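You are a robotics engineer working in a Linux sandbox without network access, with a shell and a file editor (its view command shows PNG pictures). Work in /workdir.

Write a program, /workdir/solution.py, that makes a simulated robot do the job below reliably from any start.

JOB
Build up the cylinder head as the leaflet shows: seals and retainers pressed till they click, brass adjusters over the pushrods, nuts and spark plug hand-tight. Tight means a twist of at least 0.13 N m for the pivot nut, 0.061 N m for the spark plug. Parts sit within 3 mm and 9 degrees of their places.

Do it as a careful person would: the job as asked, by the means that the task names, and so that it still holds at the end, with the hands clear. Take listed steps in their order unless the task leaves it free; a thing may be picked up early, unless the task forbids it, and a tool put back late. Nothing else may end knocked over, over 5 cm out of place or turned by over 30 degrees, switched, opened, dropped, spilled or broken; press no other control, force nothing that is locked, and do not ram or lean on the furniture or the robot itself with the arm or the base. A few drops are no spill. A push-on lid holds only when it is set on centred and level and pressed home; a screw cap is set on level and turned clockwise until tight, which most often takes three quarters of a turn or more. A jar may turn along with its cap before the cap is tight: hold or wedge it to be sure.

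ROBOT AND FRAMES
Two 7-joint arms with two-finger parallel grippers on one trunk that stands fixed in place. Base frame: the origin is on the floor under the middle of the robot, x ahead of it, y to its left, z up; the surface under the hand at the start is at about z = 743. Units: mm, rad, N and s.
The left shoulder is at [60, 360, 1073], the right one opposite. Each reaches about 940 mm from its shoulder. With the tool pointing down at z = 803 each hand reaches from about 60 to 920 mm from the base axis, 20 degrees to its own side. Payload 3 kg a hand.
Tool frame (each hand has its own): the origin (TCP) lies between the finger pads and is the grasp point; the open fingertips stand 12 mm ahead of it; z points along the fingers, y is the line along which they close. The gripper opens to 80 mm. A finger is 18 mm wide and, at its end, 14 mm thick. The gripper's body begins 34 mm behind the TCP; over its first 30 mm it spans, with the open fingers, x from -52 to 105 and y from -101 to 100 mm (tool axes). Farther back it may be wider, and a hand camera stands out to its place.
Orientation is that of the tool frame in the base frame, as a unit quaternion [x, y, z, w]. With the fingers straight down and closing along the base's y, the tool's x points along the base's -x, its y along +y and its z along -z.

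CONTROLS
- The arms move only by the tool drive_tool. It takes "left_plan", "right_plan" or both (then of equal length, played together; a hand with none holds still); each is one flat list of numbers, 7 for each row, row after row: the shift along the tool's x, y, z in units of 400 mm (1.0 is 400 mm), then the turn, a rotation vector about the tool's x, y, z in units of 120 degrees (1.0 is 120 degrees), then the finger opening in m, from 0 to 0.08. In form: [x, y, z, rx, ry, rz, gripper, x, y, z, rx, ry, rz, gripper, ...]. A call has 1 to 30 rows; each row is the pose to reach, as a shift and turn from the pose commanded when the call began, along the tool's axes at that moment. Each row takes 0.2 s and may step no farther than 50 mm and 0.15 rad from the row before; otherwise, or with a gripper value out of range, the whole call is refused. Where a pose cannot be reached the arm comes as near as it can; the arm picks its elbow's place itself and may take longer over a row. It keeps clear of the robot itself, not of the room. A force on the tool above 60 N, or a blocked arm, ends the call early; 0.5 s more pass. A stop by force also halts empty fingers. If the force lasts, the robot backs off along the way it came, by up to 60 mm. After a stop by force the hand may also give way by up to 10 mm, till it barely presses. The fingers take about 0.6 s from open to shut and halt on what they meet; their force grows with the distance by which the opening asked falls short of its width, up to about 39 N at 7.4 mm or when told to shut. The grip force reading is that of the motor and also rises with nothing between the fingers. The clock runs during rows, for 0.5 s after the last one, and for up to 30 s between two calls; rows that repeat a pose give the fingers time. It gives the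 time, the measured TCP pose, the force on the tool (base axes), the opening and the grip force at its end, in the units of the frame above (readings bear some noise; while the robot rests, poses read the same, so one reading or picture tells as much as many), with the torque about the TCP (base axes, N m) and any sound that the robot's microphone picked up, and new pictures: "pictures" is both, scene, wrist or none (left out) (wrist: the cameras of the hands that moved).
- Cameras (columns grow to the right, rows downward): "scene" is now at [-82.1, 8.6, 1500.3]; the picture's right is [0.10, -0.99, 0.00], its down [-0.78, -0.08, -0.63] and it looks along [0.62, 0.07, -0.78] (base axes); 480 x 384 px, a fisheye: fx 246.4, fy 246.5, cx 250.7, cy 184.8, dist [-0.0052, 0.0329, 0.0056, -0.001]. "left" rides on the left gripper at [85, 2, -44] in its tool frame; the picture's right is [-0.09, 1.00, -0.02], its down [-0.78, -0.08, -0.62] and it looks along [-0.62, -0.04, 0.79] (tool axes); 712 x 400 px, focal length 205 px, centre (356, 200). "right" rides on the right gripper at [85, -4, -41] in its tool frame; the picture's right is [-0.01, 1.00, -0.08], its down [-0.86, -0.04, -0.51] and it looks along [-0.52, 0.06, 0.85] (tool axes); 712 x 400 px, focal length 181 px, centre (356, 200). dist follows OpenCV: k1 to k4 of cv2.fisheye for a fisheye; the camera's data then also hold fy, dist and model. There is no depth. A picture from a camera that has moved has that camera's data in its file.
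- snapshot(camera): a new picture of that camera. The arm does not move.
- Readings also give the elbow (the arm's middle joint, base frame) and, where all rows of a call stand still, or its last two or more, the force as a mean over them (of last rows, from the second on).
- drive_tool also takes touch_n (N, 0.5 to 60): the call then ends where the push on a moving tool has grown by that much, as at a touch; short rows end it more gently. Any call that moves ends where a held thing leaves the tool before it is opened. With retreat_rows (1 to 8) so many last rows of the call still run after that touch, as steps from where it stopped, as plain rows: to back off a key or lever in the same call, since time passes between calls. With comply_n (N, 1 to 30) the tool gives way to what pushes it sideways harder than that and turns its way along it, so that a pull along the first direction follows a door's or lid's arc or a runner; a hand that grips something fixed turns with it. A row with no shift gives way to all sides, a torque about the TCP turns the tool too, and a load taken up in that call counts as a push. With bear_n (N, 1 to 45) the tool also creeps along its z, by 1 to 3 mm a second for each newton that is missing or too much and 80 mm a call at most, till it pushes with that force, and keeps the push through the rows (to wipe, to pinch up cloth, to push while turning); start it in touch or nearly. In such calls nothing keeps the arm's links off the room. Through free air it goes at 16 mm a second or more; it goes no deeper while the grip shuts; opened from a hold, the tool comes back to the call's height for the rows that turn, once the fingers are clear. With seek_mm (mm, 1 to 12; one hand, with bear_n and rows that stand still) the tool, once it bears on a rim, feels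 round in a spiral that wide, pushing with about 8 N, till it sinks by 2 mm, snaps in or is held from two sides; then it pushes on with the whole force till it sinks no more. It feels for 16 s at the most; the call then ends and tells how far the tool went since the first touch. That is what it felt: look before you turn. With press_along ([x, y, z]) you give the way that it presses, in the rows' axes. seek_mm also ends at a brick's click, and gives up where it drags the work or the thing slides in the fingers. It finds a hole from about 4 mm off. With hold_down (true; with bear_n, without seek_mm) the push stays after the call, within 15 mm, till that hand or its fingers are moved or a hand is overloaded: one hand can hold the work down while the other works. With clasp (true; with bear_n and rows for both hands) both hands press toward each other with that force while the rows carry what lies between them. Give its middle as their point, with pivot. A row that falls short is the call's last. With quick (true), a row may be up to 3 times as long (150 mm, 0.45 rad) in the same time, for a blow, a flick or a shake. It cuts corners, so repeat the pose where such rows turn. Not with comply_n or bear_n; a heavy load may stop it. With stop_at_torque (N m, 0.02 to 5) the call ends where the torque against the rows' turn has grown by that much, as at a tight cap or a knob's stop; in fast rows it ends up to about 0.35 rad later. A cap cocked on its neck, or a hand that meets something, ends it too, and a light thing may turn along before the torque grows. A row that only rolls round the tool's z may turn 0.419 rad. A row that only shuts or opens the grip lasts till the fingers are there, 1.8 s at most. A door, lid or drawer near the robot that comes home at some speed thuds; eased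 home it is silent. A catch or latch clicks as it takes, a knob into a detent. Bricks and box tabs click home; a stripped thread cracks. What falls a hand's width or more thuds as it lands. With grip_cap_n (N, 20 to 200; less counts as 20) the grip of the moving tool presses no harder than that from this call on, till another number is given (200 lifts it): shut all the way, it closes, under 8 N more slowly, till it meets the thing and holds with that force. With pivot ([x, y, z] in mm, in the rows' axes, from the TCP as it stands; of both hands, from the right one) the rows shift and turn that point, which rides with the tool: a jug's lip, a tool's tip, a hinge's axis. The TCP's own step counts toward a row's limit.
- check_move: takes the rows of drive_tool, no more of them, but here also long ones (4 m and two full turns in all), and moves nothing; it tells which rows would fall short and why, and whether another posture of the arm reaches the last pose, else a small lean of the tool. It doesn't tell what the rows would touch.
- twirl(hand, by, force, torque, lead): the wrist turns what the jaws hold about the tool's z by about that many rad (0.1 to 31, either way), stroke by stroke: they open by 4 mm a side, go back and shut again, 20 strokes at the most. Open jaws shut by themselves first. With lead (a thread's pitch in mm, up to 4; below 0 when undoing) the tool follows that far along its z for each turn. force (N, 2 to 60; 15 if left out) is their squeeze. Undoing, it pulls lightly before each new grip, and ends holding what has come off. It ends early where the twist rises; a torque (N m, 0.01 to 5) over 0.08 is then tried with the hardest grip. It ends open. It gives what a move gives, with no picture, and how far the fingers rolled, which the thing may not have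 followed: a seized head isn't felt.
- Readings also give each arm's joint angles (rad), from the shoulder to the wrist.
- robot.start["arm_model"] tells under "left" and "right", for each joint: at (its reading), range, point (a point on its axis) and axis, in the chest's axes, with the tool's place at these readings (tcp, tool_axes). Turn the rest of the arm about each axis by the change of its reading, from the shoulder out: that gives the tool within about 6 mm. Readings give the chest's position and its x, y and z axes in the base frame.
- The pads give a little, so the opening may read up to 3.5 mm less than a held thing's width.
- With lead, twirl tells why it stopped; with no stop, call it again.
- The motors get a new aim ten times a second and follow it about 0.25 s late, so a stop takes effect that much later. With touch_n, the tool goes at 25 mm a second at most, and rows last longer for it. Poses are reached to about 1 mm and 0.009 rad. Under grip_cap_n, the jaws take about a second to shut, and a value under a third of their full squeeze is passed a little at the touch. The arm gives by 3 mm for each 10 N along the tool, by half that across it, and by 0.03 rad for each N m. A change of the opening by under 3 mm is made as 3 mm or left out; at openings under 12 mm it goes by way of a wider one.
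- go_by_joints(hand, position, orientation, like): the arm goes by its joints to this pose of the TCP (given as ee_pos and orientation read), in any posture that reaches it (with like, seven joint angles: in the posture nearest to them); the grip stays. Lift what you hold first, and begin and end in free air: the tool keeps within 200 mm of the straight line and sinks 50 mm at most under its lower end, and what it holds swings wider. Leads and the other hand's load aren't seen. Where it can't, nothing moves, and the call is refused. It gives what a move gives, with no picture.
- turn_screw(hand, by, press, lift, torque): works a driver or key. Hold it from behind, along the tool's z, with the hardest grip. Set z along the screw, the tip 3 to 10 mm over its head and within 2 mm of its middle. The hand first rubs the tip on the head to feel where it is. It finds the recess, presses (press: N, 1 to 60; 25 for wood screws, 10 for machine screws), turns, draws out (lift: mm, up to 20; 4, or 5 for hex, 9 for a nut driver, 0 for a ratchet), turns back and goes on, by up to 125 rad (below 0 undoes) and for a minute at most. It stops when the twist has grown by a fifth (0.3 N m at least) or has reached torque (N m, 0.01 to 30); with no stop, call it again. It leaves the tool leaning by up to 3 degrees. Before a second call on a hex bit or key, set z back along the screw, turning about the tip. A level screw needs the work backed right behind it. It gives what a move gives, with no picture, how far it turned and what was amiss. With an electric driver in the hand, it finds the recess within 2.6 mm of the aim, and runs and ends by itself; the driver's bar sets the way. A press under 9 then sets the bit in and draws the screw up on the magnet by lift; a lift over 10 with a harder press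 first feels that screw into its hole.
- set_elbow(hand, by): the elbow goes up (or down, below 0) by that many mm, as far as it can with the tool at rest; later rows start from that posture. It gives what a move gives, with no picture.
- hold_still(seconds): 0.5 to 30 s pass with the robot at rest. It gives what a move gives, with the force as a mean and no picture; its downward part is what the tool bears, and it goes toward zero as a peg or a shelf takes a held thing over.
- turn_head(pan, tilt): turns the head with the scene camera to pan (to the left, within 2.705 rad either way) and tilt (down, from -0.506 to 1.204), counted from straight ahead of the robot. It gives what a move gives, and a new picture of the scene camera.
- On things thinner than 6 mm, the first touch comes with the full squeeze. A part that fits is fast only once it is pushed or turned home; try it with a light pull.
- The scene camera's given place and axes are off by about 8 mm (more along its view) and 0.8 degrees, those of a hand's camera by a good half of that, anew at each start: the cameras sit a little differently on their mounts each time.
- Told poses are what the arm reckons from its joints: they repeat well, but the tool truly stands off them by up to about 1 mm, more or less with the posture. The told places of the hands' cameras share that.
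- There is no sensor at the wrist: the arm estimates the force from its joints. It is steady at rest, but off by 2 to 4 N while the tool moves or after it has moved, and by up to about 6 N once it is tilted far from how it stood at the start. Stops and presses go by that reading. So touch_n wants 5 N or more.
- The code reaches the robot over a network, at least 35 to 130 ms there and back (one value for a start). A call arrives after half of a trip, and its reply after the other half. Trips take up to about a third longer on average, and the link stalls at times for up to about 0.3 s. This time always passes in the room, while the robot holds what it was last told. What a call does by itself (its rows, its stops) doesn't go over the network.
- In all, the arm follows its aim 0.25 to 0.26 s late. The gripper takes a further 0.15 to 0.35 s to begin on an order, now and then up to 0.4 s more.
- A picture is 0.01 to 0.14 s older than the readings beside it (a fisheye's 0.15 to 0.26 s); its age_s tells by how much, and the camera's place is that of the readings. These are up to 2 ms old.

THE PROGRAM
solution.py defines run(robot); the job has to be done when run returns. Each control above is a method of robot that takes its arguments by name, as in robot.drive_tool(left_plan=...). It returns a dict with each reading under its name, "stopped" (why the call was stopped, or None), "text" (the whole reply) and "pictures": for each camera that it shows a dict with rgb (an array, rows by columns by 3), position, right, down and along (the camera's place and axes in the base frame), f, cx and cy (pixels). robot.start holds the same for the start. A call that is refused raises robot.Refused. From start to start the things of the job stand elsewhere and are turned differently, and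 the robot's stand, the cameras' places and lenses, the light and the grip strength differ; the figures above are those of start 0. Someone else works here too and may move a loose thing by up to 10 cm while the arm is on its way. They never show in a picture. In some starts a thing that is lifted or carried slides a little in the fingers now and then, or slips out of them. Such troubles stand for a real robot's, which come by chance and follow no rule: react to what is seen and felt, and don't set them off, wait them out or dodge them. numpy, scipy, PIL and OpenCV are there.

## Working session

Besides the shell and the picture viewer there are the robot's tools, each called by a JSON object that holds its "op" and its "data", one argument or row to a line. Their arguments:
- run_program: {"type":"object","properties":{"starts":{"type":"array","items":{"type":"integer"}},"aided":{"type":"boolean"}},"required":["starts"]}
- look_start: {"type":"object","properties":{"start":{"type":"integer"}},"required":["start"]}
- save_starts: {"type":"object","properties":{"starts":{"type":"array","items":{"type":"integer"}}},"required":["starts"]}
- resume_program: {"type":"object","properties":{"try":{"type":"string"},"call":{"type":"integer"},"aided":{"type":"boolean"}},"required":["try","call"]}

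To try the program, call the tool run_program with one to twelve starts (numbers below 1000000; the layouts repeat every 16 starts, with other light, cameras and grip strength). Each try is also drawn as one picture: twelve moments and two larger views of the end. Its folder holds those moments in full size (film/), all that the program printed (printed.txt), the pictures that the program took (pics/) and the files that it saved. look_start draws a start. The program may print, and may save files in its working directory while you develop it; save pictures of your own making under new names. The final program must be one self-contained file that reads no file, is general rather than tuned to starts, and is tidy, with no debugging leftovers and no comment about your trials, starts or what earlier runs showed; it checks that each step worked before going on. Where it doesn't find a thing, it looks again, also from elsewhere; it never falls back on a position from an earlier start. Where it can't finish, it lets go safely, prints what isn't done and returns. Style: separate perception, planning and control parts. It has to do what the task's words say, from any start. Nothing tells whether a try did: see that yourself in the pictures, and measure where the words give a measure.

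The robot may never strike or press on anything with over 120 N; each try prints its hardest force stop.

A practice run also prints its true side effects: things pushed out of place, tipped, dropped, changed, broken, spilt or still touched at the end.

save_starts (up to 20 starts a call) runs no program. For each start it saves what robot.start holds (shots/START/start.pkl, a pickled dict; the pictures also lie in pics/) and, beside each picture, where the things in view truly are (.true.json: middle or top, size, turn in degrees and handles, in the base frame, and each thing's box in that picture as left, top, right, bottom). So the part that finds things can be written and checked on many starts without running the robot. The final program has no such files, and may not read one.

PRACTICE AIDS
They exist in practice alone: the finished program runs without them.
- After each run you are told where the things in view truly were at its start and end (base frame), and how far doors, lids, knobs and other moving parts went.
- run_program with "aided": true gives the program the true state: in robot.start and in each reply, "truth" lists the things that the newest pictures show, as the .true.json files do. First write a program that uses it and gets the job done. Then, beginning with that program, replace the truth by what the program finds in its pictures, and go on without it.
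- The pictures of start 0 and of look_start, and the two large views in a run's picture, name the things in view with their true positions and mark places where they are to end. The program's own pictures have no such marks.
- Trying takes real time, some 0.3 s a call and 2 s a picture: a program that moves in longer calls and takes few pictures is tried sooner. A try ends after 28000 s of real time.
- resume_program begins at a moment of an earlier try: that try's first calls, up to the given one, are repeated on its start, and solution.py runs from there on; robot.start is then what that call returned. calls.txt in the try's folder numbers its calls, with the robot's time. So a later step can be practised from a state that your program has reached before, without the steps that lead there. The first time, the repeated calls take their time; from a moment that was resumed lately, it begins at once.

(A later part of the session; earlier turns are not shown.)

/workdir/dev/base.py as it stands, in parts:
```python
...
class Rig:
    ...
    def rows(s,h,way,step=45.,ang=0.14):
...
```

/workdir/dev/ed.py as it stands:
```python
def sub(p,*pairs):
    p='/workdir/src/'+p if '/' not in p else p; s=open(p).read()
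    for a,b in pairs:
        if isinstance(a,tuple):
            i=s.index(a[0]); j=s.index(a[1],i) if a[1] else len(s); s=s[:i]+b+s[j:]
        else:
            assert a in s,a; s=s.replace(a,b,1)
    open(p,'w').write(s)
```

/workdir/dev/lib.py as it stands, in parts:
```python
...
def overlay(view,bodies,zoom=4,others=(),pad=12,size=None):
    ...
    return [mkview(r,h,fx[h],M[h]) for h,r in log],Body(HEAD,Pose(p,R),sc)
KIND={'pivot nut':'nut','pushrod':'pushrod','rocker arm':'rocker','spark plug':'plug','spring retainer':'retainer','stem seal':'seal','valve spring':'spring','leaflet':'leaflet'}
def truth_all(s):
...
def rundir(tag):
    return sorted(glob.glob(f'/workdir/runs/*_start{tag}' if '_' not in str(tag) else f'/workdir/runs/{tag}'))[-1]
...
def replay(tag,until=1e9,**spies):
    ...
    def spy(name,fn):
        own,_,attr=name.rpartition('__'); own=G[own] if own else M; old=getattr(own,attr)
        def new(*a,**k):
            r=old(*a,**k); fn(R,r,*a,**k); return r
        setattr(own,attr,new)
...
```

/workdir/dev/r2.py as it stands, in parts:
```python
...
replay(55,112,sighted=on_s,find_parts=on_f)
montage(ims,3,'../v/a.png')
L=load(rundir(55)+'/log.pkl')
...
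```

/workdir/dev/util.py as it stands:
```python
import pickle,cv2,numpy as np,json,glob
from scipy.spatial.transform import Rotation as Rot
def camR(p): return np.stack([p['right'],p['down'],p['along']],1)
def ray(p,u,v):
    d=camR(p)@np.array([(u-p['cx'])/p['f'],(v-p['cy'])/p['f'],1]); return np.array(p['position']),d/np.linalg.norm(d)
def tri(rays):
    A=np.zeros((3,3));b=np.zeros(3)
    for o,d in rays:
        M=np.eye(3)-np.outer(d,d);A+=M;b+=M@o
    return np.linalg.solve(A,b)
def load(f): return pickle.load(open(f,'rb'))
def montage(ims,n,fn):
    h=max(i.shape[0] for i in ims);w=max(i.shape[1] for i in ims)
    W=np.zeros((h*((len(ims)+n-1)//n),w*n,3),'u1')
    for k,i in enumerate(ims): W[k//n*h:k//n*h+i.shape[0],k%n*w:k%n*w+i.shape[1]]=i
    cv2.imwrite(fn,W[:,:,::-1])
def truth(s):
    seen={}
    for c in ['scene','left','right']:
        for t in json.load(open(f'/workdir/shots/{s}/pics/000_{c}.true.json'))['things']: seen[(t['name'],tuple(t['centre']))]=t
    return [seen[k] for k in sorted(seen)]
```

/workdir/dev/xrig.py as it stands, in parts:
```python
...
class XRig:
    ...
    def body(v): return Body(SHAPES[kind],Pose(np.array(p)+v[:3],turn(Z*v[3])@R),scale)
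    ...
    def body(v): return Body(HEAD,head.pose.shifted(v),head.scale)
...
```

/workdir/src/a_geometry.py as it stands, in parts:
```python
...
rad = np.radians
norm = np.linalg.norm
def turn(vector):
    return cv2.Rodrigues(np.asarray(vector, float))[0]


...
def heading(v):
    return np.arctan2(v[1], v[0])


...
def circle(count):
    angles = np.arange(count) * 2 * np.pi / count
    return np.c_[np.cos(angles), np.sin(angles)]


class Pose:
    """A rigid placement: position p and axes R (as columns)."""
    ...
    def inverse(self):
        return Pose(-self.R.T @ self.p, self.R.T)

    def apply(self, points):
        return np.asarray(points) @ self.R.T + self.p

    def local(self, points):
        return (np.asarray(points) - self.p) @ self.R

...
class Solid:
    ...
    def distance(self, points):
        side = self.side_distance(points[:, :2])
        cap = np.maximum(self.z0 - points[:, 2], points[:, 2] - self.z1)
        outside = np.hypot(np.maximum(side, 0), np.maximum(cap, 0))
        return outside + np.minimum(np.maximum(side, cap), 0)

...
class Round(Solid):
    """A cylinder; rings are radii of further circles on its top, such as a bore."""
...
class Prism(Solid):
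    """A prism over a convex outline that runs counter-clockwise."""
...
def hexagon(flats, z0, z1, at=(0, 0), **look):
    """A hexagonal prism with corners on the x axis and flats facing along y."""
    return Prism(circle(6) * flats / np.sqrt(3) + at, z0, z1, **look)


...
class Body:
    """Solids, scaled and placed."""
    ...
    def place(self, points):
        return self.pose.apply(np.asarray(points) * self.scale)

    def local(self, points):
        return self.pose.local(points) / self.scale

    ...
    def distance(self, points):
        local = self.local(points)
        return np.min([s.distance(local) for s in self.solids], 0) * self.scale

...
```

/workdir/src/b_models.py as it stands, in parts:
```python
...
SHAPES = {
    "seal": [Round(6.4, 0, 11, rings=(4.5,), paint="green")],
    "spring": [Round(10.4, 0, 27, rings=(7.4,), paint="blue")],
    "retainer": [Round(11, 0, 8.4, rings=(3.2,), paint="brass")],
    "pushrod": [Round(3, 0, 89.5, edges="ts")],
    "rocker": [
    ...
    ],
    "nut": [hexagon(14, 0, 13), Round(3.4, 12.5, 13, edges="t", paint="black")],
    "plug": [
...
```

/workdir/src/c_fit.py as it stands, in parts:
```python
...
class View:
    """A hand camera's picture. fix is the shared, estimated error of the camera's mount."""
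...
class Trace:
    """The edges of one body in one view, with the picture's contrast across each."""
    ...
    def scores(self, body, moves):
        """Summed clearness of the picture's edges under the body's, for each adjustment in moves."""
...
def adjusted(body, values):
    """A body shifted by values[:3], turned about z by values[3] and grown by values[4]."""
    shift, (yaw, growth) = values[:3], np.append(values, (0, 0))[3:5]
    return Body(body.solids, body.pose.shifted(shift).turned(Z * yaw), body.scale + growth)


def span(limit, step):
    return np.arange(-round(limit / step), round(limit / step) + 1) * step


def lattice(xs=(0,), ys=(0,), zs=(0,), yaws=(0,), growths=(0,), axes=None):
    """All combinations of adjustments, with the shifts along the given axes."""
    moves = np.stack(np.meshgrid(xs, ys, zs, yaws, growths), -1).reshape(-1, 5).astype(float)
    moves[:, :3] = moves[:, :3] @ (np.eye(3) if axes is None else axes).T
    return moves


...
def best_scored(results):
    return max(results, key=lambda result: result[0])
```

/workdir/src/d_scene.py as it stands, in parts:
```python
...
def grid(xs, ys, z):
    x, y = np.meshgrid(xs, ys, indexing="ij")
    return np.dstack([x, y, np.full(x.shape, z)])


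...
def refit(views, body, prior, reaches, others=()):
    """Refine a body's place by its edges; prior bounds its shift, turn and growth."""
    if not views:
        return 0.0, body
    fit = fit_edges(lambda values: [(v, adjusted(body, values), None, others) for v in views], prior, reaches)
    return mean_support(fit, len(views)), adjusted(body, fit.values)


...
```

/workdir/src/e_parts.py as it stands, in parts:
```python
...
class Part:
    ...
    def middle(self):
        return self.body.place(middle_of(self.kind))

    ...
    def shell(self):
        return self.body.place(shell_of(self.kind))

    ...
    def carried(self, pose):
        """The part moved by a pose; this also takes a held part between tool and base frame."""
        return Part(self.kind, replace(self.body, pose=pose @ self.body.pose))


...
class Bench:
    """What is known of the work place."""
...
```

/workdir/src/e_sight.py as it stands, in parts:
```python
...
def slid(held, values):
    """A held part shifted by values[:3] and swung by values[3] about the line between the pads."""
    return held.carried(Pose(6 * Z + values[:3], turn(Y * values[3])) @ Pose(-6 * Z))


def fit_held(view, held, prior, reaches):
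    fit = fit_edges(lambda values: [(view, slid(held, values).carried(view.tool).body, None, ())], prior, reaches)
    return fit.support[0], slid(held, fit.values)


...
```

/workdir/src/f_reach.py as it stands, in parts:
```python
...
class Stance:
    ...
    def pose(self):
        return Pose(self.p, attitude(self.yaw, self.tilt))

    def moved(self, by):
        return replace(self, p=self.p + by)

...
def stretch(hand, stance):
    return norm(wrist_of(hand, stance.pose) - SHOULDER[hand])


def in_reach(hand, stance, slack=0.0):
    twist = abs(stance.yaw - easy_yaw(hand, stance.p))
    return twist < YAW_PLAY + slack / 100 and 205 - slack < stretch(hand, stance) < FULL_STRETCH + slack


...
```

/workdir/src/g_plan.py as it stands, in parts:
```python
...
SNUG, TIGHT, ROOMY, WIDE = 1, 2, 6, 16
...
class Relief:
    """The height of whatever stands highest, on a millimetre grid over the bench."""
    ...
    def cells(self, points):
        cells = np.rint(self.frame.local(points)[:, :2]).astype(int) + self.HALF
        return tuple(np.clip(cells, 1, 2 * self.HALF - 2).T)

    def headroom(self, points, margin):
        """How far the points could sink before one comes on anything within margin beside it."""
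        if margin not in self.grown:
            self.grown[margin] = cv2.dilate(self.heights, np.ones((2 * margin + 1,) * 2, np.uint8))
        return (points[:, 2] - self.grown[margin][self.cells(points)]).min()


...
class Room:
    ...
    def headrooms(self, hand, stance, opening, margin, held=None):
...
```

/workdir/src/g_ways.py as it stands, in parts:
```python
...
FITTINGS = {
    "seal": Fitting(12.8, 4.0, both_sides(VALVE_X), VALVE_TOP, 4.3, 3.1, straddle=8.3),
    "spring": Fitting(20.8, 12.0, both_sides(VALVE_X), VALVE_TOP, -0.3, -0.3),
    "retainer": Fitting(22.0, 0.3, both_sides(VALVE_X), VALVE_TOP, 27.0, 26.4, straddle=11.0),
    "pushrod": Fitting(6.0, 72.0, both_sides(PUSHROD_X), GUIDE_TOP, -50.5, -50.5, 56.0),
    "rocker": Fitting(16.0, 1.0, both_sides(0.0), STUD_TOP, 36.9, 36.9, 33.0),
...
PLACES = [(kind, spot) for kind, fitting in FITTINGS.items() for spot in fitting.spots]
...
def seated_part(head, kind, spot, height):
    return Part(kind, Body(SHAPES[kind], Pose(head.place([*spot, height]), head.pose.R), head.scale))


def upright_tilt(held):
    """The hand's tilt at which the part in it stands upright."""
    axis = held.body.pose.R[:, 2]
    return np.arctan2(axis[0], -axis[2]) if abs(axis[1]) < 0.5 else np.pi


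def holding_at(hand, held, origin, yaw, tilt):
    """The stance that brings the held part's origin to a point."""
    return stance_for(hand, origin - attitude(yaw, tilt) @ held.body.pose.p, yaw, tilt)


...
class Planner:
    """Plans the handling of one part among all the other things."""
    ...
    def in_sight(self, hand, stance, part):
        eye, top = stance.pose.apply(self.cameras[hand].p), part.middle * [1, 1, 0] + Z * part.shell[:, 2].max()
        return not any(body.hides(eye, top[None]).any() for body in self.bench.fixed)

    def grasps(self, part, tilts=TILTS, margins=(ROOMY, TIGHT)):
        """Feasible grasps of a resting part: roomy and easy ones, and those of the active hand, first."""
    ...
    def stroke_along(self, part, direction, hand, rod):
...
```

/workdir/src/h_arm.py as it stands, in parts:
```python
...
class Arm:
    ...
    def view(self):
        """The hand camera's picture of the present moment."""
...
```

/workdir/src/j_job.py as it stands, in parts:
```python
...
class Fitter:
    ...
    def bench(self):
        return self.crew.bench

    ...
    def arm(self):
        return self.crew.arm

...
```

```bash
cd /workdir/dev; cat >> lib.py <<'E'
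def port(o,G=None):
    """Objects of a replayed program as objects of the present source."""
    n=type(o).__name__
    if n=='Pose': return Pose(o.p,o.R)
    if n=='Body':
        S=next((globals()[k] for k in ('HEAD','RACK','LEAFLET') if o.solids is G[k]),None) or next((SHAPES[k] for k in SHAPES if o.solids is G['SHAPES'][k]),None) or [Prism(o.solids[0].corners,-1,0)]
        return Body(S,port(o.pose),o.scale)
    if n=='Part': return Part(o.kind,port(o.body,G))
    if n=='Bench': return Bench(*[port(getattr(o,k),G) for k in ('head','rack','leaflet','table','loose','fitted')])
    if n=='list': return [port(x,G) for x in o]
    if n=='dict': return {k:port(x,G) for k,x in o.items()}
    return o
def state_at(tag,n):
    import io,contextlib
    S={}
    with contextlib.redirect_stdout(io.StringIO()): R=replay(tag,n,Crew____init__=lambda R,r,crew,*a:S.update(crew=crew))
    return port(S['crew'].bench,R.G),port(S['crew'].cameras)
def plan_picture(bench,marks=(),zoom=1.2):
    r=Relief(bench); im=cv2.applyColorMap(np.uint8(np.clip(np.sqrt((r.heights-r.level).clip(0)/260)*255,0,255)),cv2.COLORMAP_VIRIDIS)[:,:,::-1].copy()
    c=r.cells(bench.table.place(np.c_[bench.table.solids[0].corners,np.zeros(len(bench.table.solids[0].corners))])); cv2.polylines(im,[np.int32(np.c_[c[1],c[0]])],True,(255,255,255))
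    for pts,col in marks:
        for x,y in zip(*r.cells(np.atleast_2d(pts))): cv2.circle(im,(int(y),int(x)),2,col,-1)
    return cv2.resize(im[220:900,200:1320][::-1,::-1],None,fx=zoom,fy=zoom)
E
sed -i "s/own,_,attr=name.rpartition('__')/own,attr=name.split('__',1) if '__' in name else ('',name)/" lib.py
cat > r4.py <<'E'
from lib import *
b,cams=state_at(53,109)
part=[p for p in b.loose if p.kind=='retainer'][0]; P=Planner(b,cams,part,'right')
print(b.head.local(part.middle))
ok=[];ok2=[]
for d in grid(span(90,15),span(300,15),0).reshape(-1,3):
    q=part.carried(Pose(d))
    if P.room.relief.headroom(q.shell+Z*3,0)<0: continue
    if any(P.grasps(q,[0],[ROOMY])): ok.append(q.middle)
    elif any(P.grasps(q,[0,12,-12,24,38],[TIGHT])): ok2.append(q.middle)
cv2.imwrite('../v/a.png',plan_picture(b,[(ok,(0,255,0)),(ok2,(255,160,0)),(part.middle,(255,0,0))],1)[:,:,::-1])
E
time python3 r4.py
```

```text
[111.523 -75.05  -80.655]
real	0m43.599s
user	0m52.707s
sys	0m1.307s
```

View /workdir/v/a.png

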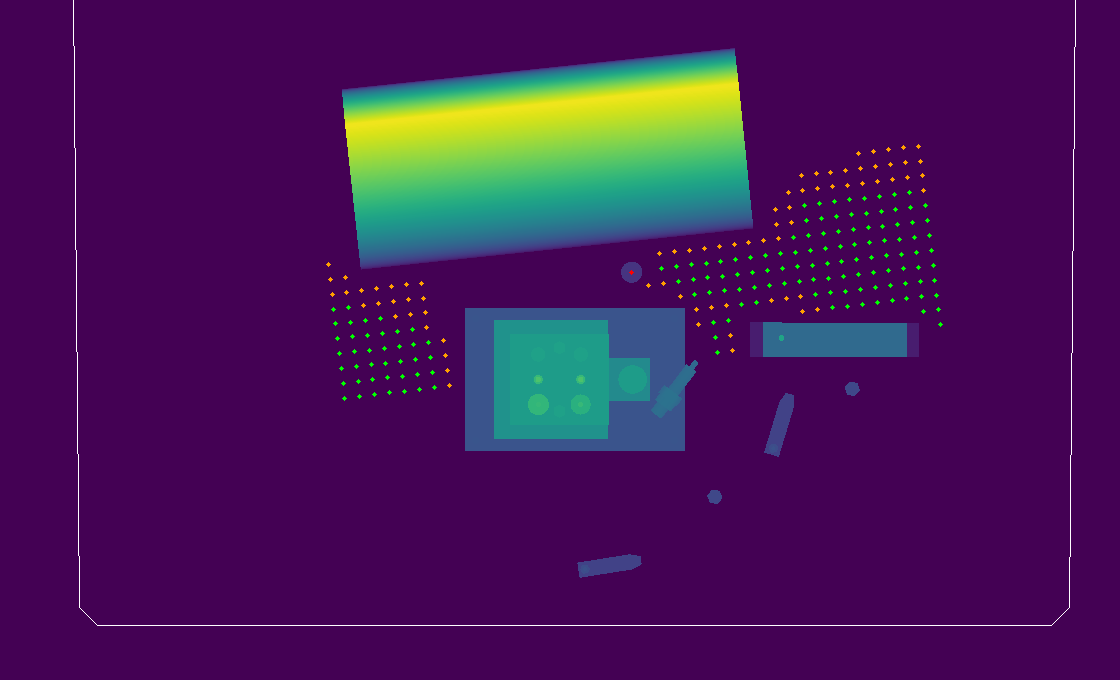

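```bash
cd /workdir/dev; cat > r5.py <<'E'
from lib import *
S={}
def on(R,r,self,part,hand,rod):
    S.update(rod=port(rod,R.G)); print(R.n,hand,part.middle.round(1),r and (round(np.degrees(heading(r[1].p-r[0].p))),round(np.degrees(r[0].yaw)),round(np.degrees(r[0].tilt))))
replay(53,109,Planner__rake_stroke=on)
b,cams=state_at(53,109); rod=S['rod']
part=[p for p in b.loose if p.kind=='retainer'][0]; P=Planner(b,cams,part,'right'); hand='right'
for deg in (-90,-105,-120):
  direction=turn(Z*(P.facing+rad(deg)))@X
  track = part.middle - np.outer(np.arange(50), direction)
  behind = track[np.argmax(part.body.distance(track) > 6)] * [1, 1, 0] + Z * (part.shell[:, 2].min() + 2)
  print(deg,P.stroke_along(part,direction,hand,rod) is not None,[bool(any(P.grasps(part.carried(Pose(d * direction)), [0], [ROOMY]))) for d in range(10,100,10)])
  if deg==-105:
   for d in range(-180,180,15):
    s=holding_at(hand,rod,behind,P.facing+rad(d),upright_tilt(rod)); e=s.moved(19*direction)
    print('  ',d,np.round(list(P.room.headrooms(hand,s,6,TIGHT,rod))),round(stretch(hand,s)),in_reach(hand,s),P.in_sight(hand,e.moved(30*Z),part.carried(Pose(16*direction))))
E
time python3 r5.py
```

```text
91 right [ 776.7 -160.4  742.7] (-82, -52, 0)
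95 right [ 776.7 -160.4  742.7] (-82, -52, 0)
96 right [ 777.5 -160.2  742.5] (-82, -52, 0)
99 right [ 779.7 -172.8  742. ] (-82, 23, 0)
102 right [ 786.5 -186.9  741.5] (-97, 8, 0)
105 right [ 787.6 -201.8  740.9] (-97, 8, 0)
108 right [ 789.9 -216.3  740.4] None
-90 False [False, False, True, True, True, True, True, True, True]
-105 False [False, False, False, False, True, True, True, True, True]
   -180 [73. -5. -5. 79. -0.] 667 True True
   -165 [ 73.  -7. -10.  79.  -0.] 667 True True
   -150 [73.  2. -4. 79. -0.] 667 True True
   -135 [73. 22. 13. 79. -0.] 667 False True
   -120 [73.  9. -8. 79. -0.] 667 False True
   -105 [ 73. -11. -23.  79.  -0.] 667 False True
   -90 [ 73. -20. -26.  79.  -0.] 667 True True
   -75 [ 73. -16. -26.  79.  -0.] 667 True True
   -60 [ 73. -10. -20.  79.  -0.] 667 True True
   -45 [73.  6. -4. 78. -0.] 667 True True
   -30 [73. 33. 24. 78. -0.] 667 True True
   -15 [73. 47. 31. 78. -0.] 667 True True
   0 [73. 54. 36. 78. -0.] 667 True True
   15 [73. 55. 46. 78. -0.] 667 True True
   30 [73. 51. 34. 78. -0.] 667 True True
   45 [73. 34. 17. 78. -0.] 667 True True
   60 [73. 15. -8. 78. -0.] 667 True True
   75 [ 73.   2. -23.  78.  -0.] 667 True True
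   90 [ 73.  -7. -26.  78.  -0.] 667 True True
   105 [ 73.  -8. -26.  79.  -0.] 667 True True
   120 [ 73.  -3. -20.  79.  -0.] 667 True True
   135 [73. 13. -4. 79. -0.] 667 True True
   150 [73. 24. 14. 79. -0.] 667 True True
   165 [73.  4. -1. 79. -0.] 667 True True
-120 False [False, False, False, False, False, False, True, False, False]
real	1m6.238s
user	1m24.548s
sys	0m2.195s
```

```bash
cd /workdir/dev; cat > r6.py <<'E'
from lib import *
import io,contextlib
out=[]
def slimview(v): return dict(hand=v.hand,picture=dict(position=v.told.p,right=v.told.R[:,0],down=v.told.R[:,1],along=v.told.R[:,2],f=v.f,cx=v.centre[0]+.5,cy=v.centre[1]+.5,rgb=cv2.imencode('.png',v.rgb)[1]),mount=port(v.tool.inverse()@v.told),fix=v.fix.copy(),opening=v.opening)
def T(R): return R.log[R.n][2].get('truth',[])
S={}
def on_c(R,r,view,held): out.append(dict(what='carry',tag=tag,n=R.n,view=slimview(view),held=port(held,R.G),bench=port(S['crew'].bench,R.G),truth=T(R),grip=S['grip'],heldwidth=S['crew'].arm.held_width))
def on_q(R,r,view,part): S['grip']=dict(view=slimview(view),truth=T(R),part=port(part,R.G))
def on_rise(R,r,crew,picture=False):
    if picture: out.append(dict(what='inspect',tag=tag,n=R.n,view=slimview(crew.arm.view()),bench=port(crew.bench,R.G),truth=T(R))); crew.arm.mounts.pop()
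for tag in sys.argv[1:]:
    out=[]
    with contextlib.redirect_stdout(io.StringIO()):
        try: replay(tag,after_carrying=on_c,squeezed=on_q,Crew__rise=on_rise,Crew____init__=lambda R,r,crew,*a:S.update(crew=crew))
        except Exception as e: print(e,file=sys.stderr)
    pickle.dump(out,open(f'/workdir/keep/ev_{tag}.pkl','wb'))
E
cat >> lib.py <<'E'
def events(what):
    for f in sorted(glob.glob('/workdir/keep/ev_*.pkl')):
        for e in load(f):
            if e['what']==what: yield e
def fullview(d): return View(**{**d,'picture':{**d['picture'],'rgb':cv2.imdecode(d['picture']['rgb'],1)}})
E
export OMP_NUM_THREADS=1 OPENBLAS_NUM_THREADS=1; python3 r6.py 48 49 50 53 54 014_start4 & python3 r6.py 55 57 59 63 014_start8 014_start10 014_start12; wait; cat > r7.py <<'E'
from lib import *
D={}
for e in events('carry'):
    v=fullview(e['view']); g=fullview(e['grip']['view']); h=e['held']
    def dev(v,T):
        m=h.carried(v.tool).middle; T=[t for t in T if KIND.get(t['name'])==h.kind]
        if not T: return np.full(3,np.nan),None
        t=min(T,key=lambda t:norm(t['centre']-m)); return (t['centre']-m)@v.tool.R,t
    a,ta=dev(g,e['grip']['truth']); b,tb=dev(v,e['truth']); D.setdefault(h.kind,[]).append(b)
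    if not norm(b-a)<2.2 or norm(b)>3: print(e['tag'],e['n'],h.kind,a.round(1),b.round(1),round(e['heldwidth']-v.opening,1),tb and np.diff(tb['foot_top_z']),ta and np.diff(ta['foot_top_z']))
for k,d in D.items(): print(k,len(d),np.nanmedian(d,0).round(1),np.nanstd(d,0).round(1))
E
python3 r7.py
```

```text
014_start8 80 spring [ 3.3 -1.2 -0.1] [ 3.9 -0.7  0.3] 0.0 [27.] [26.]
49 34 seal [ 3.3 -0.6 -0.3] [ 2.9 -1.4 -0.2] 0.2 [12.] [12.]
49 60 spring [ 1.2 -1.   1. ] [1.7 1.2 2.2] 0.0 [28.] [27.]
50 224 plug [ 2.   0.3 -0.6] [ 4.2  0.7 -0.1] 0.0 [71.] [21.]
54 44 seal [144.2 -26.5 -51.9] [1.9 0.3 0.1] 0.0 [11.] [10.]
54 179 rocker [2.4 1.2 0.3] [ 1.  -1.2  0.1] 0.0 [18.] [17.]
57 228 plug [ 2.9  0.5 -2.2] [ 3.   0.  -1.4] 0.0 [67.] [20.]
seal 26 [1.1 0.3 0.2] [0.8 0.6 0.6]
spring 26 [1.  0.3 0.6] [0.9 0.6 0.6]
retainer 24 [ 1.4 -0.   0.5] [0.8 0.6 0.6]
pushrod 20 [0.3 0.4 0.3] [1.3 0.7 0.8]
rocker 18 [ 1.2 -0.  -0. ] [0.6 0.4 0.5]
nut 18 [0.  0.1 0.9] [0.7 0.6 0.5]
plug 10 [1.6 0.4 0. ] [1.  0.3 0.5]need at least one array to concatenate
```

```bash
cd /workdir/dev; cat > r8.py <<'E'
from lib import *
for tag in sys.argv[1:]:
    L=load(rundir(tag)+'/log.pkl')
    for n,(name,kw,r) in enumerate(L):
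        if not isinstance(r,str) and 'left the tool' in str(r.get('stopped')):
            h='left' if 'left_plan' in kw else 'right'; p=L[n-1][2]; P=Pose(p[h+'_ee_pos'],Rotation.from_quat(p[h+'_orientation']).as_matrix())
            row=int(r['stopped'].split('row ')[1].split()[0]); rows=P.apply(np.reshape(kw[h+'_plan'],(-1,7))[:,:3]*400)
            print(tag,n,'row',row,'dt',round(r['t']-p['t'],1),'z',(rows[:row+1,2]-P.p[2]).round(),'at',r[h+'_ee_pos'],'grip',p[h+'_gripper_force'])
            t0=min(p['truth'],key=lambda t:norm(t['centre']-P.p)); print('   was',t0['name'],t0['centre'],t0['yaw'],t0['foot_top_z'])
            for m in range(n,n+4):
                T=[t for t in L[m][2].get('truth',[]) if t['name']==t0['name']]; print('   ',m,L[m][2]['t'],[(t['centre'],t['yaw'],t['foot_top_z']) for t in T])
E
python3 r8.py 48 50 54 59
```

```text
48 241 row 7 dt 4.4 z [ 11.  34.  68. 102. 125. 137. 137. 137.] at [408.7, -365.2, 894.3] grip 44.7
   was spark plug [392.0, -371.0, 754.0] -69.0 [743.0, 764.0]
    241 909.5 [([496.0, -314.0, 758.0], 116.0, [741.0, 775.0])]
    242 912.1 [([500.0, -311.0, 754.0], 91.0, [738.0, 769.0])]
    243 915.6 [([500.0, -311.0, 754.0], 91.0, [738.0, 769.0])]
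    244 920.8 [([500.0, -311.0, 754.0], 91.0, [738.0, 769.0])]
50 143 row 5 dt 1.5 z [12. 37. 49. 49. 49. 49.] at [497.4, 185.3, 807.2] grip 51.1
   was rocker arm [493.0, 194.0, 753.0] -157.0 [744.0, 762.0]
    143 354.2 [([579.0, 60.0, 875.0], -75.0, [866.0, 884.0]), ([428.0, 157.0, 753.0], -157.0, [744.0, 762.0])]
    144 358.0 [([579.0, 60.0, 875.0], -75.0, [866.0, 884.0]), ([428.0, 157.0, 753.0], -157.0, [744.0, 762.0])]
    145 361.6 [([579.0, 60.0, 875.0], -75.0, [866.0, 884.0]), ([428.0, 157.0, 753.0], -157.0, [744.0, 762.0])]
    146 366.7 [([579.0, 60.0, 875.0], -75.0, [866.0, 884.0]), ([428.0, 157.0, 753.0], -157.0, [744.0, 762.0])]
54 193 row 22 dt 5.4 z [10. 31. 52. 62. 62. 62. 62. 62. 62. 62. 62. 61. 61. 61. 61. 61. 61. 61. 61. 49. 27. 15.] at [622.6, -44.7, 767.9] grip 36.1
   was rocker arm [726.0, -248.0, 747.0] 63.0 [738.0, 755.0]
    193 367.4 [([630.0, -315.0, 858.0], -124.0, [850.0, 867.0]), ([625.0, -47.0, 747.0], -19.0, [738.0, 755.0])]
    194 369.7 [([630.0, -315.0, 858.0], -124.0, [850.0, 867.0]), ([625.0, -47.0, 747.0], -19.0, [738.0, 755.0])]
    195 373.1 [([630.0, -315.0, 858.0], -124.0, [850.0, 867.0]), ([625.0, -47.0, 747.0], -19.0, [738.0, 755.0])]Traceback (most recent call last):
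  File "/workdir/dev/r8.py", line 11, in <module>
    T=[t for t in L[m][2].get('truth',[]) if t['name']==t0['name']]; print('   ',m,L[m][2]['t'],[(t['centre'],t['yaw'],t['foot_top_z']) for t in T])
                                                                                   ~~~~~~~^^^^^
KeyError: 't'
```

```bash
cd /workdir/dev; cat > r9.py <<'E'
from lib import *
ims=[];D={}
for e in events('inspect'):
    v=fullview(e['view']); b=e['bench']; i=len(b.fitted)-1; kind,spot=PLACES[i]; part=seated_part(b.head,kind,spot,FITTINGS[kind].final)
    rest=[p.body for p in b.fitted[:-1]]
    hs,head=refit([v],b.head,(1,1,1),(2,1.5),rest+[part.body])
    part=seated_part(head,kind,spot,FITTINGS[kind].final); others=[head]+rest
    turns=rad(np.arange(0,60,10)) if kind in('nut','plug') else [0]
    s,body=best_scored(refit([v],adjusted(part.body,np.array([0,0,0,a])),(.4,.4,1.5,.08),(3,1.5),others) for a in turns)
    tr=Trace(v,body,2,others)
    T=[t for t in e['truth'] if KIND.get(t['name'])==kind and norm(t['centre']-part.middle)<15]
    D.setdefault(kind,[]).append((s,tr.shown,(body.pose.p-part.body.pose.p)[2],hs,T[0]['centre'][2]-part.middle[2] if T else np.nan))
    if e['tag'] in('59','63') and i%2==0: ims.append(overlay(v,[body],others=others,size=280,pad=40))
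for k,d in D.items():
    d=np.array(d); print(k,'support',np.sort(d[:,0])[[0,1,2,len(d)//2]],'shown',np.sort(d[:,1])[[0,1,len(d)//2]],'dz',np.sort(d[:,2])[[0,1,len(d)//2,-2,-1]].round(1),'head',d[:,3].min().round(2),'true dz',np.nanmedian(d[:,4]).round(1))
montage(ims,5,'../v/a.png')
E
python3 r9.py
```

```text
seal support [0.414 0.451 0.507 0.662] shown [0.154 0.407 0.432] dz [-1.6 -1.1 -0.5  0.   0.1] head 0.55 true dz -0.4
spring support [0.554 0.566 0.58  0.678] shown [0.558 0.562 0.727] dz [-2.5 -2.4 -1.4 -0.4 -0.1] head 0.47 true dz -1.3
retainer support [0.535 0.541 0.553 0.651] shown [0.589 0.593 0.677] dz [-0.9 -0.7 -0.1  0.4  0.6] head 0.52 true dz -0.6
pushrod support [0.409 0.415 0.466 0.613] shown [0.069 0.097 0.236] dz [-1.6 -1.5 -0.6  0.2  0.5] head 0.48 true dz -0.7
rocker support [0.635 0.637 0.649 0.731] shown [0.884 0.903 0.949] dz [-0.9 -0.8 -0.3  0.1  0.6] head 0.57 true dz -0.8
nut support [0.486 0.549 0.574 0.707] shown [0.747 0.757 0.78 ] dz [-0.4 -0.4  0.   0.2  0.6] head 0.46 true dz -0.9
plug support [0.476 0.5   0.512 0.518] shown [0.78  0.794 0.801] dz [-1.  -1.  -0.7 -0.5 -0.4] head 0.51 true dz -0.6
```

View /workdir/v/a.png

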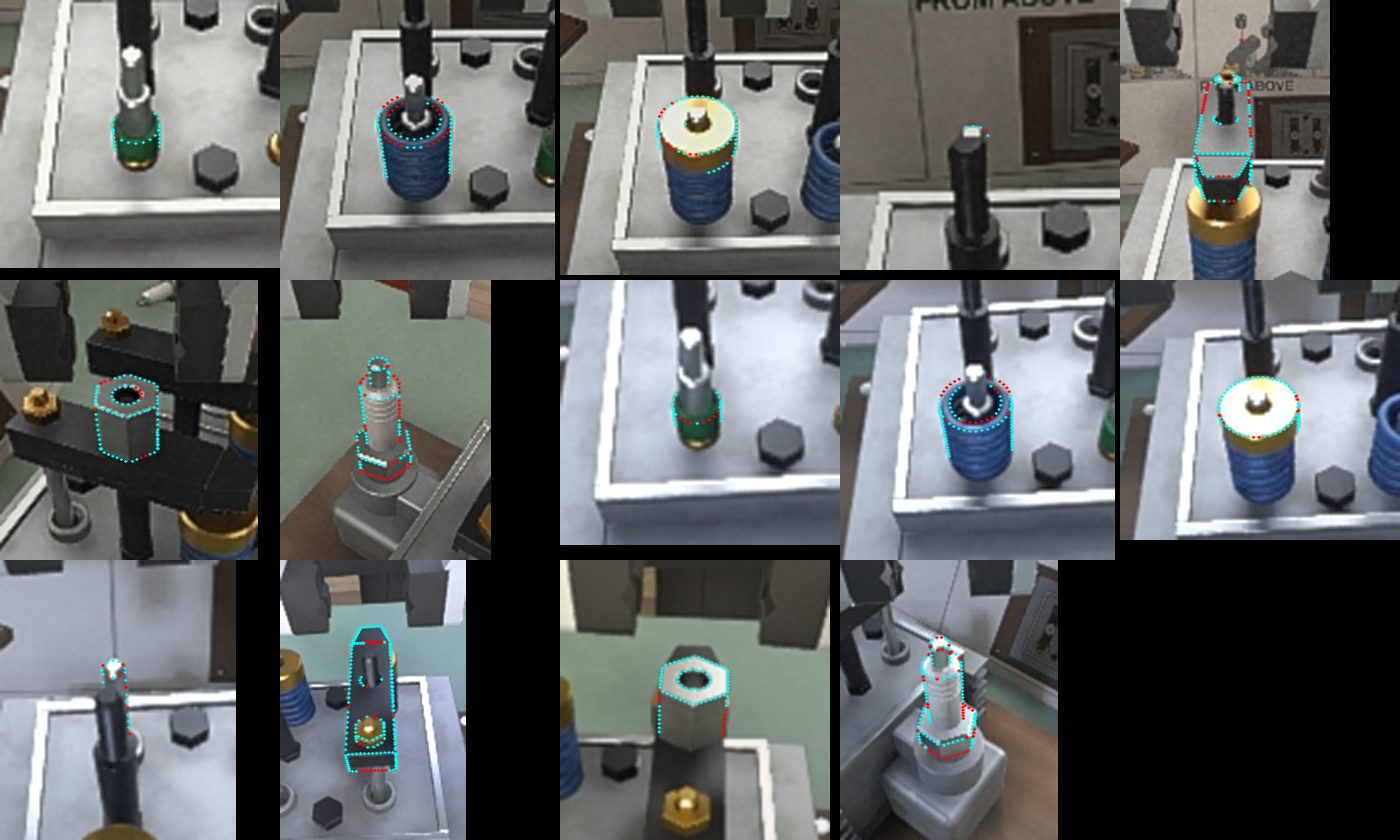

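```bash
cd /workdir/dev; cat > r9.py <<'E'
from lib import *
D={}
def ev(v,head,rest,kind,spot,dz):
    part=seated_part(head,kind,spot,FITTINGS[kind].final+dz); others=[head]+rest
    turns=rad(np.arange(0,60,10)) if kind in('nut','plug') else [0]
    s,body=best_scored(refit([v],adjusted(part.body,np.array([0,0,0,a])),(.4,.4,1.,.05),(3,1.5),others) for a in turns)
    return s,(body.pose.p-part.body.pose.p)[2],Trace(v,body,2,others).shown
for e in events('inspect'):
    v=fullview(e['view']); b=e['bench']; i=len(b.fitted)-1; kind,spot=PLACES[i]; part=seated_part(b.head,kind,spot,FITTINGS[kind].final)
    rest=[p.body for p in b.fitted[:-1]]
    hs,head=refit([v],b.head,(1,1,1),(2,1.5),rest+[part.body])
    D.setdefault((kind,'pos'),[]).append(ev(v,head,rest,kind,spot,0))
    D.setdefault((kind,'high'),[]).append(ev(v,head,rest,kind,spot,-5))
    if i<12: D.setdefault((PLACES[i+1][0],'none'),[]).append(ev(v,head,rest+[part.body],*PLACES[i+1],0))
for k,d in sorted(D.items()):
    d=np.array(d); d=d[d[:,2]>.25]; d=d[np.argsort(d[:,0])]; print(k,len(d),(d[:4] if k[1]=='pos' else d[-4:])[:,:2].round(2).tolist())
E
python3 r9.py
```

```text
('nut', 'high') 18 [[0.53, 1.24], [0.53, 1.39], [0.54, 1.63], [0.57, 1.57]]
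('nut', 'none') 17 [[0.25, 1.92], [0.26, 0.26], [0.28, -1.31], [0.35, -0.66]]
('nut', 'pos') 18 [[0.49, -0.37], [0.55, 0.06], [0.56, 0.35], [0.6, 0.07]]
('plug', 'high') 7 [[0.41, 0.68], [0.41, 0.43], [0.45, 0.39], [0.49, 0.14]]
('plug', 'none') 8 [[0.2, 1.6], [0.21, -0.07], [0.21, 0.26], [0.28, -0.03]]
('plug', 'pos') 7 [[0.48, -0.97], [0.5, -0.59], [0.51, -0.34], [0.52, -0.69]]
('pushrod', 'high') 1 [[0.43, 0.16]]
('pushrod', 'none') 18 [[0.25, 0.57], [0.27, -0.12], [0.32, -0.6], [0.37, -0.27]]
('pushrod', 'pos') 8 [[0.5, -1.36], [0.51, 0.43], [0.54, -0.08], [0.57, -1.24]]
('retainer', 'high') 24 [[0.54, -1.69], [0.55, -1.7], [0.56, -1.36], [0.58, -1.8]]
('retainer', 'none') 26 [[0.43, 0.44], [0.43, 0.83], [0.48, 0.59], [0.5, 0.98]]
('retainer', 'pos') 24 [[0.53, 0.36], [0.53, 0.02], [0.55, 0.0], [0.58, -0.57]]
('rocker', 'high') 18 [[0.59, 3.58], [0.59, 3.64], [0.6, 1.18], [0.65, 2.65]]
('rocker', 'none') 19 [[0.22, -1.52], [0.22, -1.13], [0.23, -0.99], [0.25, -0.62]]
('rocker', 'pos') 18 [[0.63, -0.43], [0.64, 0.54], [0.65, -0.9], [0.66, -0.63]]
('seal', 'high') 25 [[0.55, -0.42], [0.56, -0.07], [0.58, -0.4], [0.61, -0.45]]
('seal', 'none') 13 [[0.23, 0.36], [0.24, 1.08], [0.3, 1.21], [0.32, 1.41]]
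('seal', 'pos') 25 [[0.41, -0.6], [0.45, 0.11], [0.49, -1.19], [0.54, -0.38]]
('spring', 'high') 26 [[0.7, 1.99], [0.72, 2.44], [0.73, 2.72], [0.8, 1.89]]
('spring', 'none') 26 [[0.2, 0.31], [0.2, -0.06], [0.21, 0.18], [0.22, -1.34]]
('spring', 'pos') 26 [[0.55, -1.15], [0.56, -0.72], [0.57, -1.41], [0.6, -1.69]]
```

```bash
cd /workdir/dev; cat > r9.py <<'E'
from lib import *
D={}
def ev(v,head,rest,kind,spot,dz):
    part=seated_part(head,kind,spot,FITTINGS[kind].final+dz); others=[head]+rest
    turns=rad([-20,0,20]) if kind in('nut','plug') else [0]
    res=[]
    for z in (0,3,6,9):
        s,body=best_scored(refit([v],adjusted(part.body,np.array([0,0,z,a])),(.4,.4,1.,.1),(3,1.5),others) for a in turns)
        res.append((s-0.05*(z>0),body))
    s,body=best_scored(res)
    return s,(body.pose.p-part.body.pose.p)[2],Trace(v,body,2,others).shown,np.degrees(heading((body.pose.R@head.pose.R.T)[:,0]))
for e in events('inspect'):
    v=fullview(e['view']); b=e['bench']; i=len(b.fitted)-1; kind,spot=PLACES[i]; part=seated_part(b.head,kind,spot,FITTINGS[kind].final)
    rest=[p.body for p in b.fitted[:-1]]
    hs,head=refit([v],b.head,(1,1,1),(2,1.5),rest+[part.body])
    D.setdefault((kind,'pos'),[]).append(ev(v,head,rest,kind,spot,0))
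    D.setdefault((kind,'high'),[]).append(ev(v,head,rest,kind,spot,-5))
for k,d in sorted(D.items()):
    d=np.array(d); d=d[d[:,2]>.25]; z=np.sort(d[:,1]).round(1); print(k,len(d),z[:3],z[-3:],abs(d[:,3]).max().round(1))
E
python3 r9.py
```

```text
('nut', 'high') 18 [4.4 4.4 4.5] [5.3 5.4 5.5] 30.7
('nut', 'pos') 18 [-0.3 -0.2 -0.2] [0.2 0.4 1.1] 30.0
('plug', 'high') 7 [-0.1  3.4  3.6] [4.  4.  4.3] 27.5
('plug', 'pos') 7 [-0.9 -0.9 -0.9] [-0.6 -0.5 -0.3] 32.5
('pushrod', 'high') 3 [3.9 4.5 5. ] [3.9 4.5 5. ] 0.0
('pushrod', 'pos') 8 [-1.4 -1.4 -1.2] [-0.5 -0.1  0.4] 0.0
('retainer', 'high') 24 [3.9 4.  4.1] [6.  6.2 6.3] 0.0
('retainer', 'pos') 24 [-0.9 -0.6 -0.6] [0.3 0.4 0.5] 0.0
('rocker', 'high') 18 [3.8 3.9 4. ] [5.1 5.1 5.5] 0.4
('rocker', 'pos') 18 [-0.9 -0.8 -0.8] [-0.1  0.1  0.5] 0.5
('seal', 'high') 25 [-0.2 -0.2 -0. ] [4.2 4.3 5.4] 0.0
('seal', 'pos') 25 [-1.2 -0.8 -0.7] [-0.   0.   0.1] 0.0
('spring', 'high') 26 [-1.2  0.2  0.6] [4.1 4.1 4.1] 0.0
('spring', 'pos') 26 [-2.2 -1.7 -1.7] [-0.1  0.3  0.6] 0.0
```

```bash
cd /workdir/dev; cat > r10.py <<'E'
from lib import *
D={};ims=[]
def wide(view,held):
    moves=lattice(span(7,.7),(0,),span(7,.7)+5,axes=view.tool.R); res=[]
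    for swing in span(0.3,0.075):
        body=slid(held,np.array([0,0,0,swing])).carried(view.tool).body
        tr=Trace(view,body,3); sc=tr.scores(body,moves)
        res.append((sc.max()/(len(tr.points)+10),adjusted(body,moves[sc.argmax()])))
    g=Part(held.kind,best_scored(res)[1]).carried(view.tool.inverse())
    return fit_held(view,g,(.8,.3,.8,.04),(2,1.5))
rng=np.random.default_rng(0)
for e in events('carry'):
    v=fullview(e['view']); h=e['held']; t=time.time()
    s0,h0=fit_held(v,h,(.5,.3,.05,1e-4),(2,1.5)); s1,h1=wide(v,h); t=time.time()-t
    off=lambda a,b:np.r_[a.body.pose.p-b.body.pose.p,np.degrees(upright_tilt(a)-upright_tilt(b))]
    fake=slid(h,np.array([rng.uniform(-3,3),0,-rng.uniform(3,6),rng.uniform(-.15,.15)])); f0,_=fit_held(v,fake,(.5,.3,.05,1e-4),(2,1.5)); f1,hf=wide(v,fake)
    D.setdefault(h.kind,[]).append([s0,s1-s0,f1-f0,*off(h0,h)[:2],*off(h1,h),*off(hf,h)])
    if e['tag'] in('59','50') and len(e['bench'].fitted)%2==0: ims.append(overlay(v,[h0.carried(v.tool).body],size=280,pad=30))
for k,d in D.items():
    d=np.array(d); print(k,'s0',np.percentile(d[:,0],[0,50]).round(2),'gain',np.percentile(d[:,1],[50,90,100]).round(2),'fakegain',np.percentile(d[:,2],[0,10,50]).round(2),'\n  local',d[:,3:5].mean(0).round(1),d[:,3:5].std(0).round(1),'wide',np.median(d[:,5:9],0).round(1),d[:,5:9].std(0).round(1),'fake',d[:,9:].std(0).round(1))
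print(t);montage(ims,5,'../v/a.png')
E
python3 r10.py
```

```text
seal s0 [0.49 0.73] gain [0.04 0.1  0.13] fakegain [0.34 0.4  0.56] 
  local [-0.1 -0. ] [0.3 0.1] wide [-2.7  0.1  1.8  1.1] [1.8 0.2 1.4 2.8] fake [1.4 0.1 1.1 2.4]
spring s0 [0.4  0.65] gain [0.04 0.14 0.21] fakegain [0.17 0.28 0.34] 
  local [-0.2 -0. ] [0.4 0.2] wide [-1.3  0.   0.8 -0.6] [0.7 0.1 0.6 2.2] fake [0.6 0.1 0.5 1.6]
retainer s0 [0.67 0.76] gain [0.08 0.11 0.13] fakegain [0.36 0.51 0.69] 
  local [-0.1  0.1] [0.4 0.3] wide [-2.   0.1  1.2  0.5] [1.5 0.2 0.8 1.4] fake [1.2 0.3 0.7 1.1]
pushrod s0 [0.52 0.67] gain [-0.    0.12  0.16] fakegain [-0.13 -0.03  0.11] 
  local [0. 0.] [0.1 0.1] wide [-6.6  0.1 -2.1  6.6] [8.  0.1 2.7 7.1] fake [7.5 0.1 3.8 8. ]
rocker s0 [0.47 0.69] gain [0.01 0.07 0.26] fakegain [0.15 0.21 0.35] 
  local [-0.2  0. ] [0.3 0.1] wide [ 0.   0.  -0.3  0.1] [0.9 0.1 1.4 1.2] fake [1.2 0.2 1.6 3.8]
nut s0 [0.53 0.74] gain [0.05 0.1  0.14] fakegain [0.4  0.47 0.55] 
  local [ 0. -0.] [0.5 0.1] wide [-1.4 -0.   0.7  1.3] [1.  0.1 0.6 1. ] fake [0.6 0.1 0.4 0.9]
plug s0 [0.46 0.49] gain [0.03 0.06 0.08] fakegain [0.08 0.2  0.26] 
  local [ 0.4 -0. ] [0.5 0.2] wide [-0.2 -0.1  0.7  0.1] [0.8 0.2 0.7 1.4] fake [1.3 0.2 1.  2.2]
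0.07450127601623535
```

View /workdir/v/a.png

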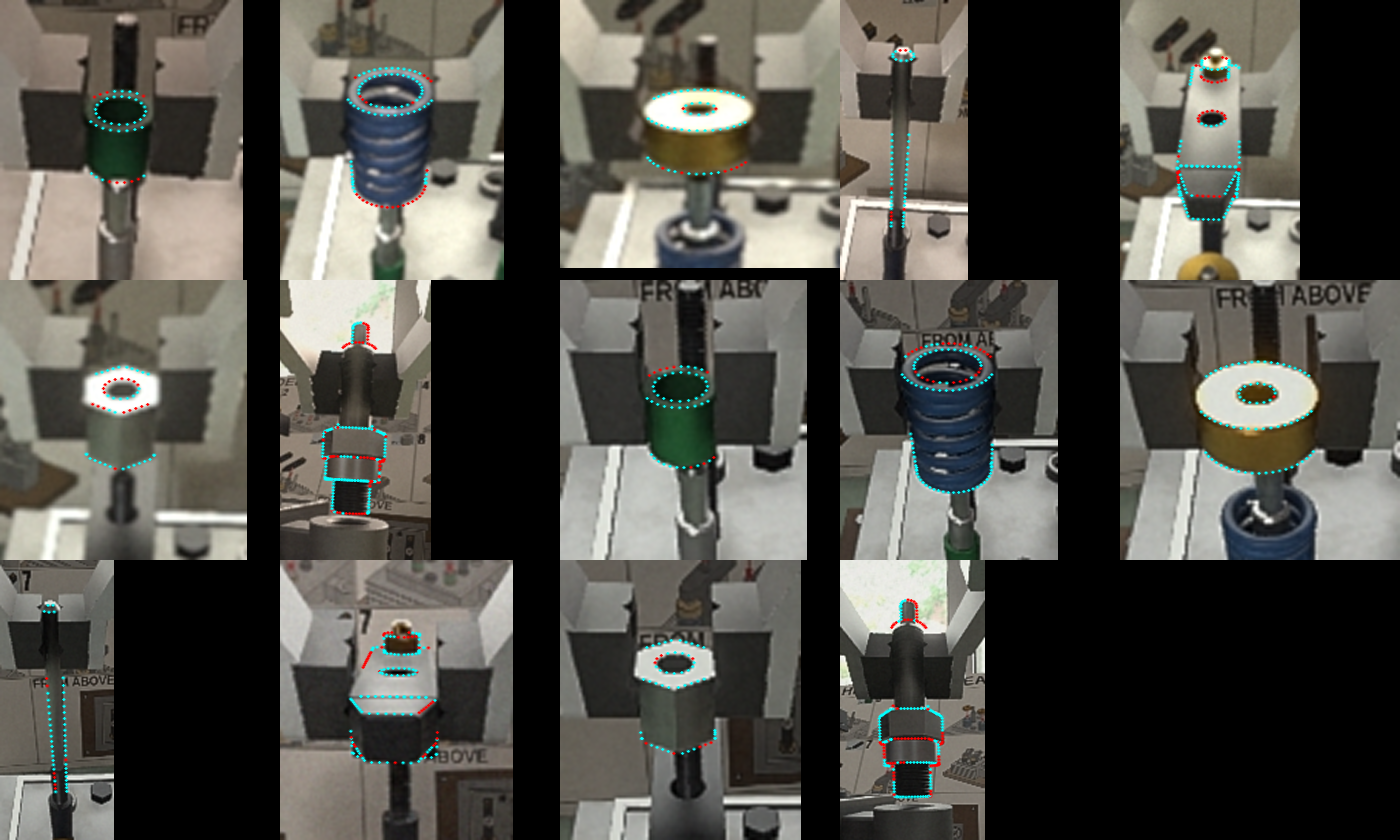

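```bash
cd /workdir/dev; cat > x.py <<'E'
from ed import sub
sub('b_models.py',('Round(6.4, 0, 11, rings=(4.5,)','Round(6.2, 0, 10.7, rings=(4.4,)'),('Round(10.4, 0, 27, rings=(7.4,)','Round(10.25, 0, 26.3, rings=(7.3,)'),
 ('Round(11, 0, 8.4, rings=(3.2,)','Round(10.75, 0, 8.2, rings=(3.1,)'),('hexagon(14, 0, 13), Round(3.4, 12.5, 13,','hexagon(13.8, 0, 12.8), Round(3.35, 12.3, 12.8,'))
E
python3 x.py; cat > r11.py <<'E'
exec(open('r10.py').read().split('rng=')[0])
for e in events('carry'):
    v=fullview(e['view']); h=e['held']
    if h.kind not in('rocker','plug'): continue
    s0,h0=fit_held(v,h,(.5,.3,.05,1e-4),(2,1.5)); s1,h1=wide(v,h)
    g=fullview(e['grip']['view']); s2,h2=wide(g,h)
    print(e['tag'],e['n'],h.kind,round(s0,2),round(s1,2),round(s2,2),(h1.middle-h2.middle).round(1),np.degrees(upright_tilt(h1)-upright_tilt(h2)).round(1))
    if s1-s0>.1: ims+=[overlay(g,[h.carried(g.tool).body],size=330,pad=30),overlay(v,[h.carried(v.tool).body],size=330,pad=30),overlay(v,[h1.carried(v.tool).body],size=330,pad=30)]
montage(ims,3,'../v/a.png')
E
python3 r11.py
```

```text
014_start10 132 rocker 0.77 0.79 0.56 [-0.4 -0.2  0.1] 0.3
014_start10 145 rocker 0.69 0.75 0.57 [-0.4 -0.2  0.1] 0.8
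014_start10 206 plug 0.49 0.52 0.45 [ 0.2 -0.5  0.9] -2.8
014_start4 118 rocker 0.74 0.75 0.64 [-0.2 -0.  -0. ] -0.1
014_start4 128 rocker 0.76 0.76 0.6 [ 0.2 -0.1 -0.4] -0.2
014_start4 180 plug 0.54 0.59 0.38 [-1.6 -0.1  0.4] 2.9
014_start8 135 rocker 0.69 0.77 0.52 [ 0.9  0.  -1. ] -0.0
014_start8 147 rocker 0.73 0.75 0.47 [ 1.3 -0.  -1.2] -0.6
48 166 rocker 0.76 0.76 0.6 [-0.3  0.  -0.1] 0.1
48 185 rocker 0.62 0.64 0.61 [ 0.4  0.  -0.1] 0.2
48 261 plug 0.46 0.41 0.47 [-0.3  0.3  0.8] -0.4
48 278 plug 0.5 0.5 0.36 [ 0.6 -0.1 -0.3] 1.8
48 295 plug 0.46 0.47 0.37 [ 0.8 -0.1 -0.7] 1.8
50 133 rocker 0.66 0.69 0.41 [-0.3  0.2 -0.4] 0.5
50 152 rocker 0.72 0.73 0.46 [ 2.2  0.2 -2.1] -1.0
50 224 plug 0.52 0.55 0.5 [-0.7 -0.1  1.1] 1.1
54 179 rocker 0.78 0.79 0.66 [-0.2  0.  -0. ] -0.3
54 201 rocker 0.79 0.8 0.54 [ 0.7  0.  -0.7] -0.4
54 258 plug 0.46 0.5 0.47 [-0.2 -0.1  0.2] -0.4
57 157 rocker 0.63 0.67 0.44 [ 3.7  0.1 -3.5] -2.3
57 169 rocker 0.64 0.66 0.56 [-0.1  0.  -0.1] 0.4
57 228 plug 0.51 0.59 0.37 [-1.5  0.2  0.3] 5.7
59 148 rocker 0.6 0.6 0.63 [ 0.   0.1 -0. ] 0.1
59 181 rocker 0.68 0.69 0.55 [ 0.3  0.  -0.4] -0.3
59 253 plug 0.49 0.53 0.41 [-1.   0.1  1.1] 5.0
63 127 rocker 0.63 0.65 0.71 [ 0.  0. -0.] 0.0
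63 140 rocker 0.47 0.72 0.58 [-4.   0.4  2.6] -0.0
63 198 plug 0.48 0.49 0.37 [-2.1 -0.3  0.9] 4.6
```

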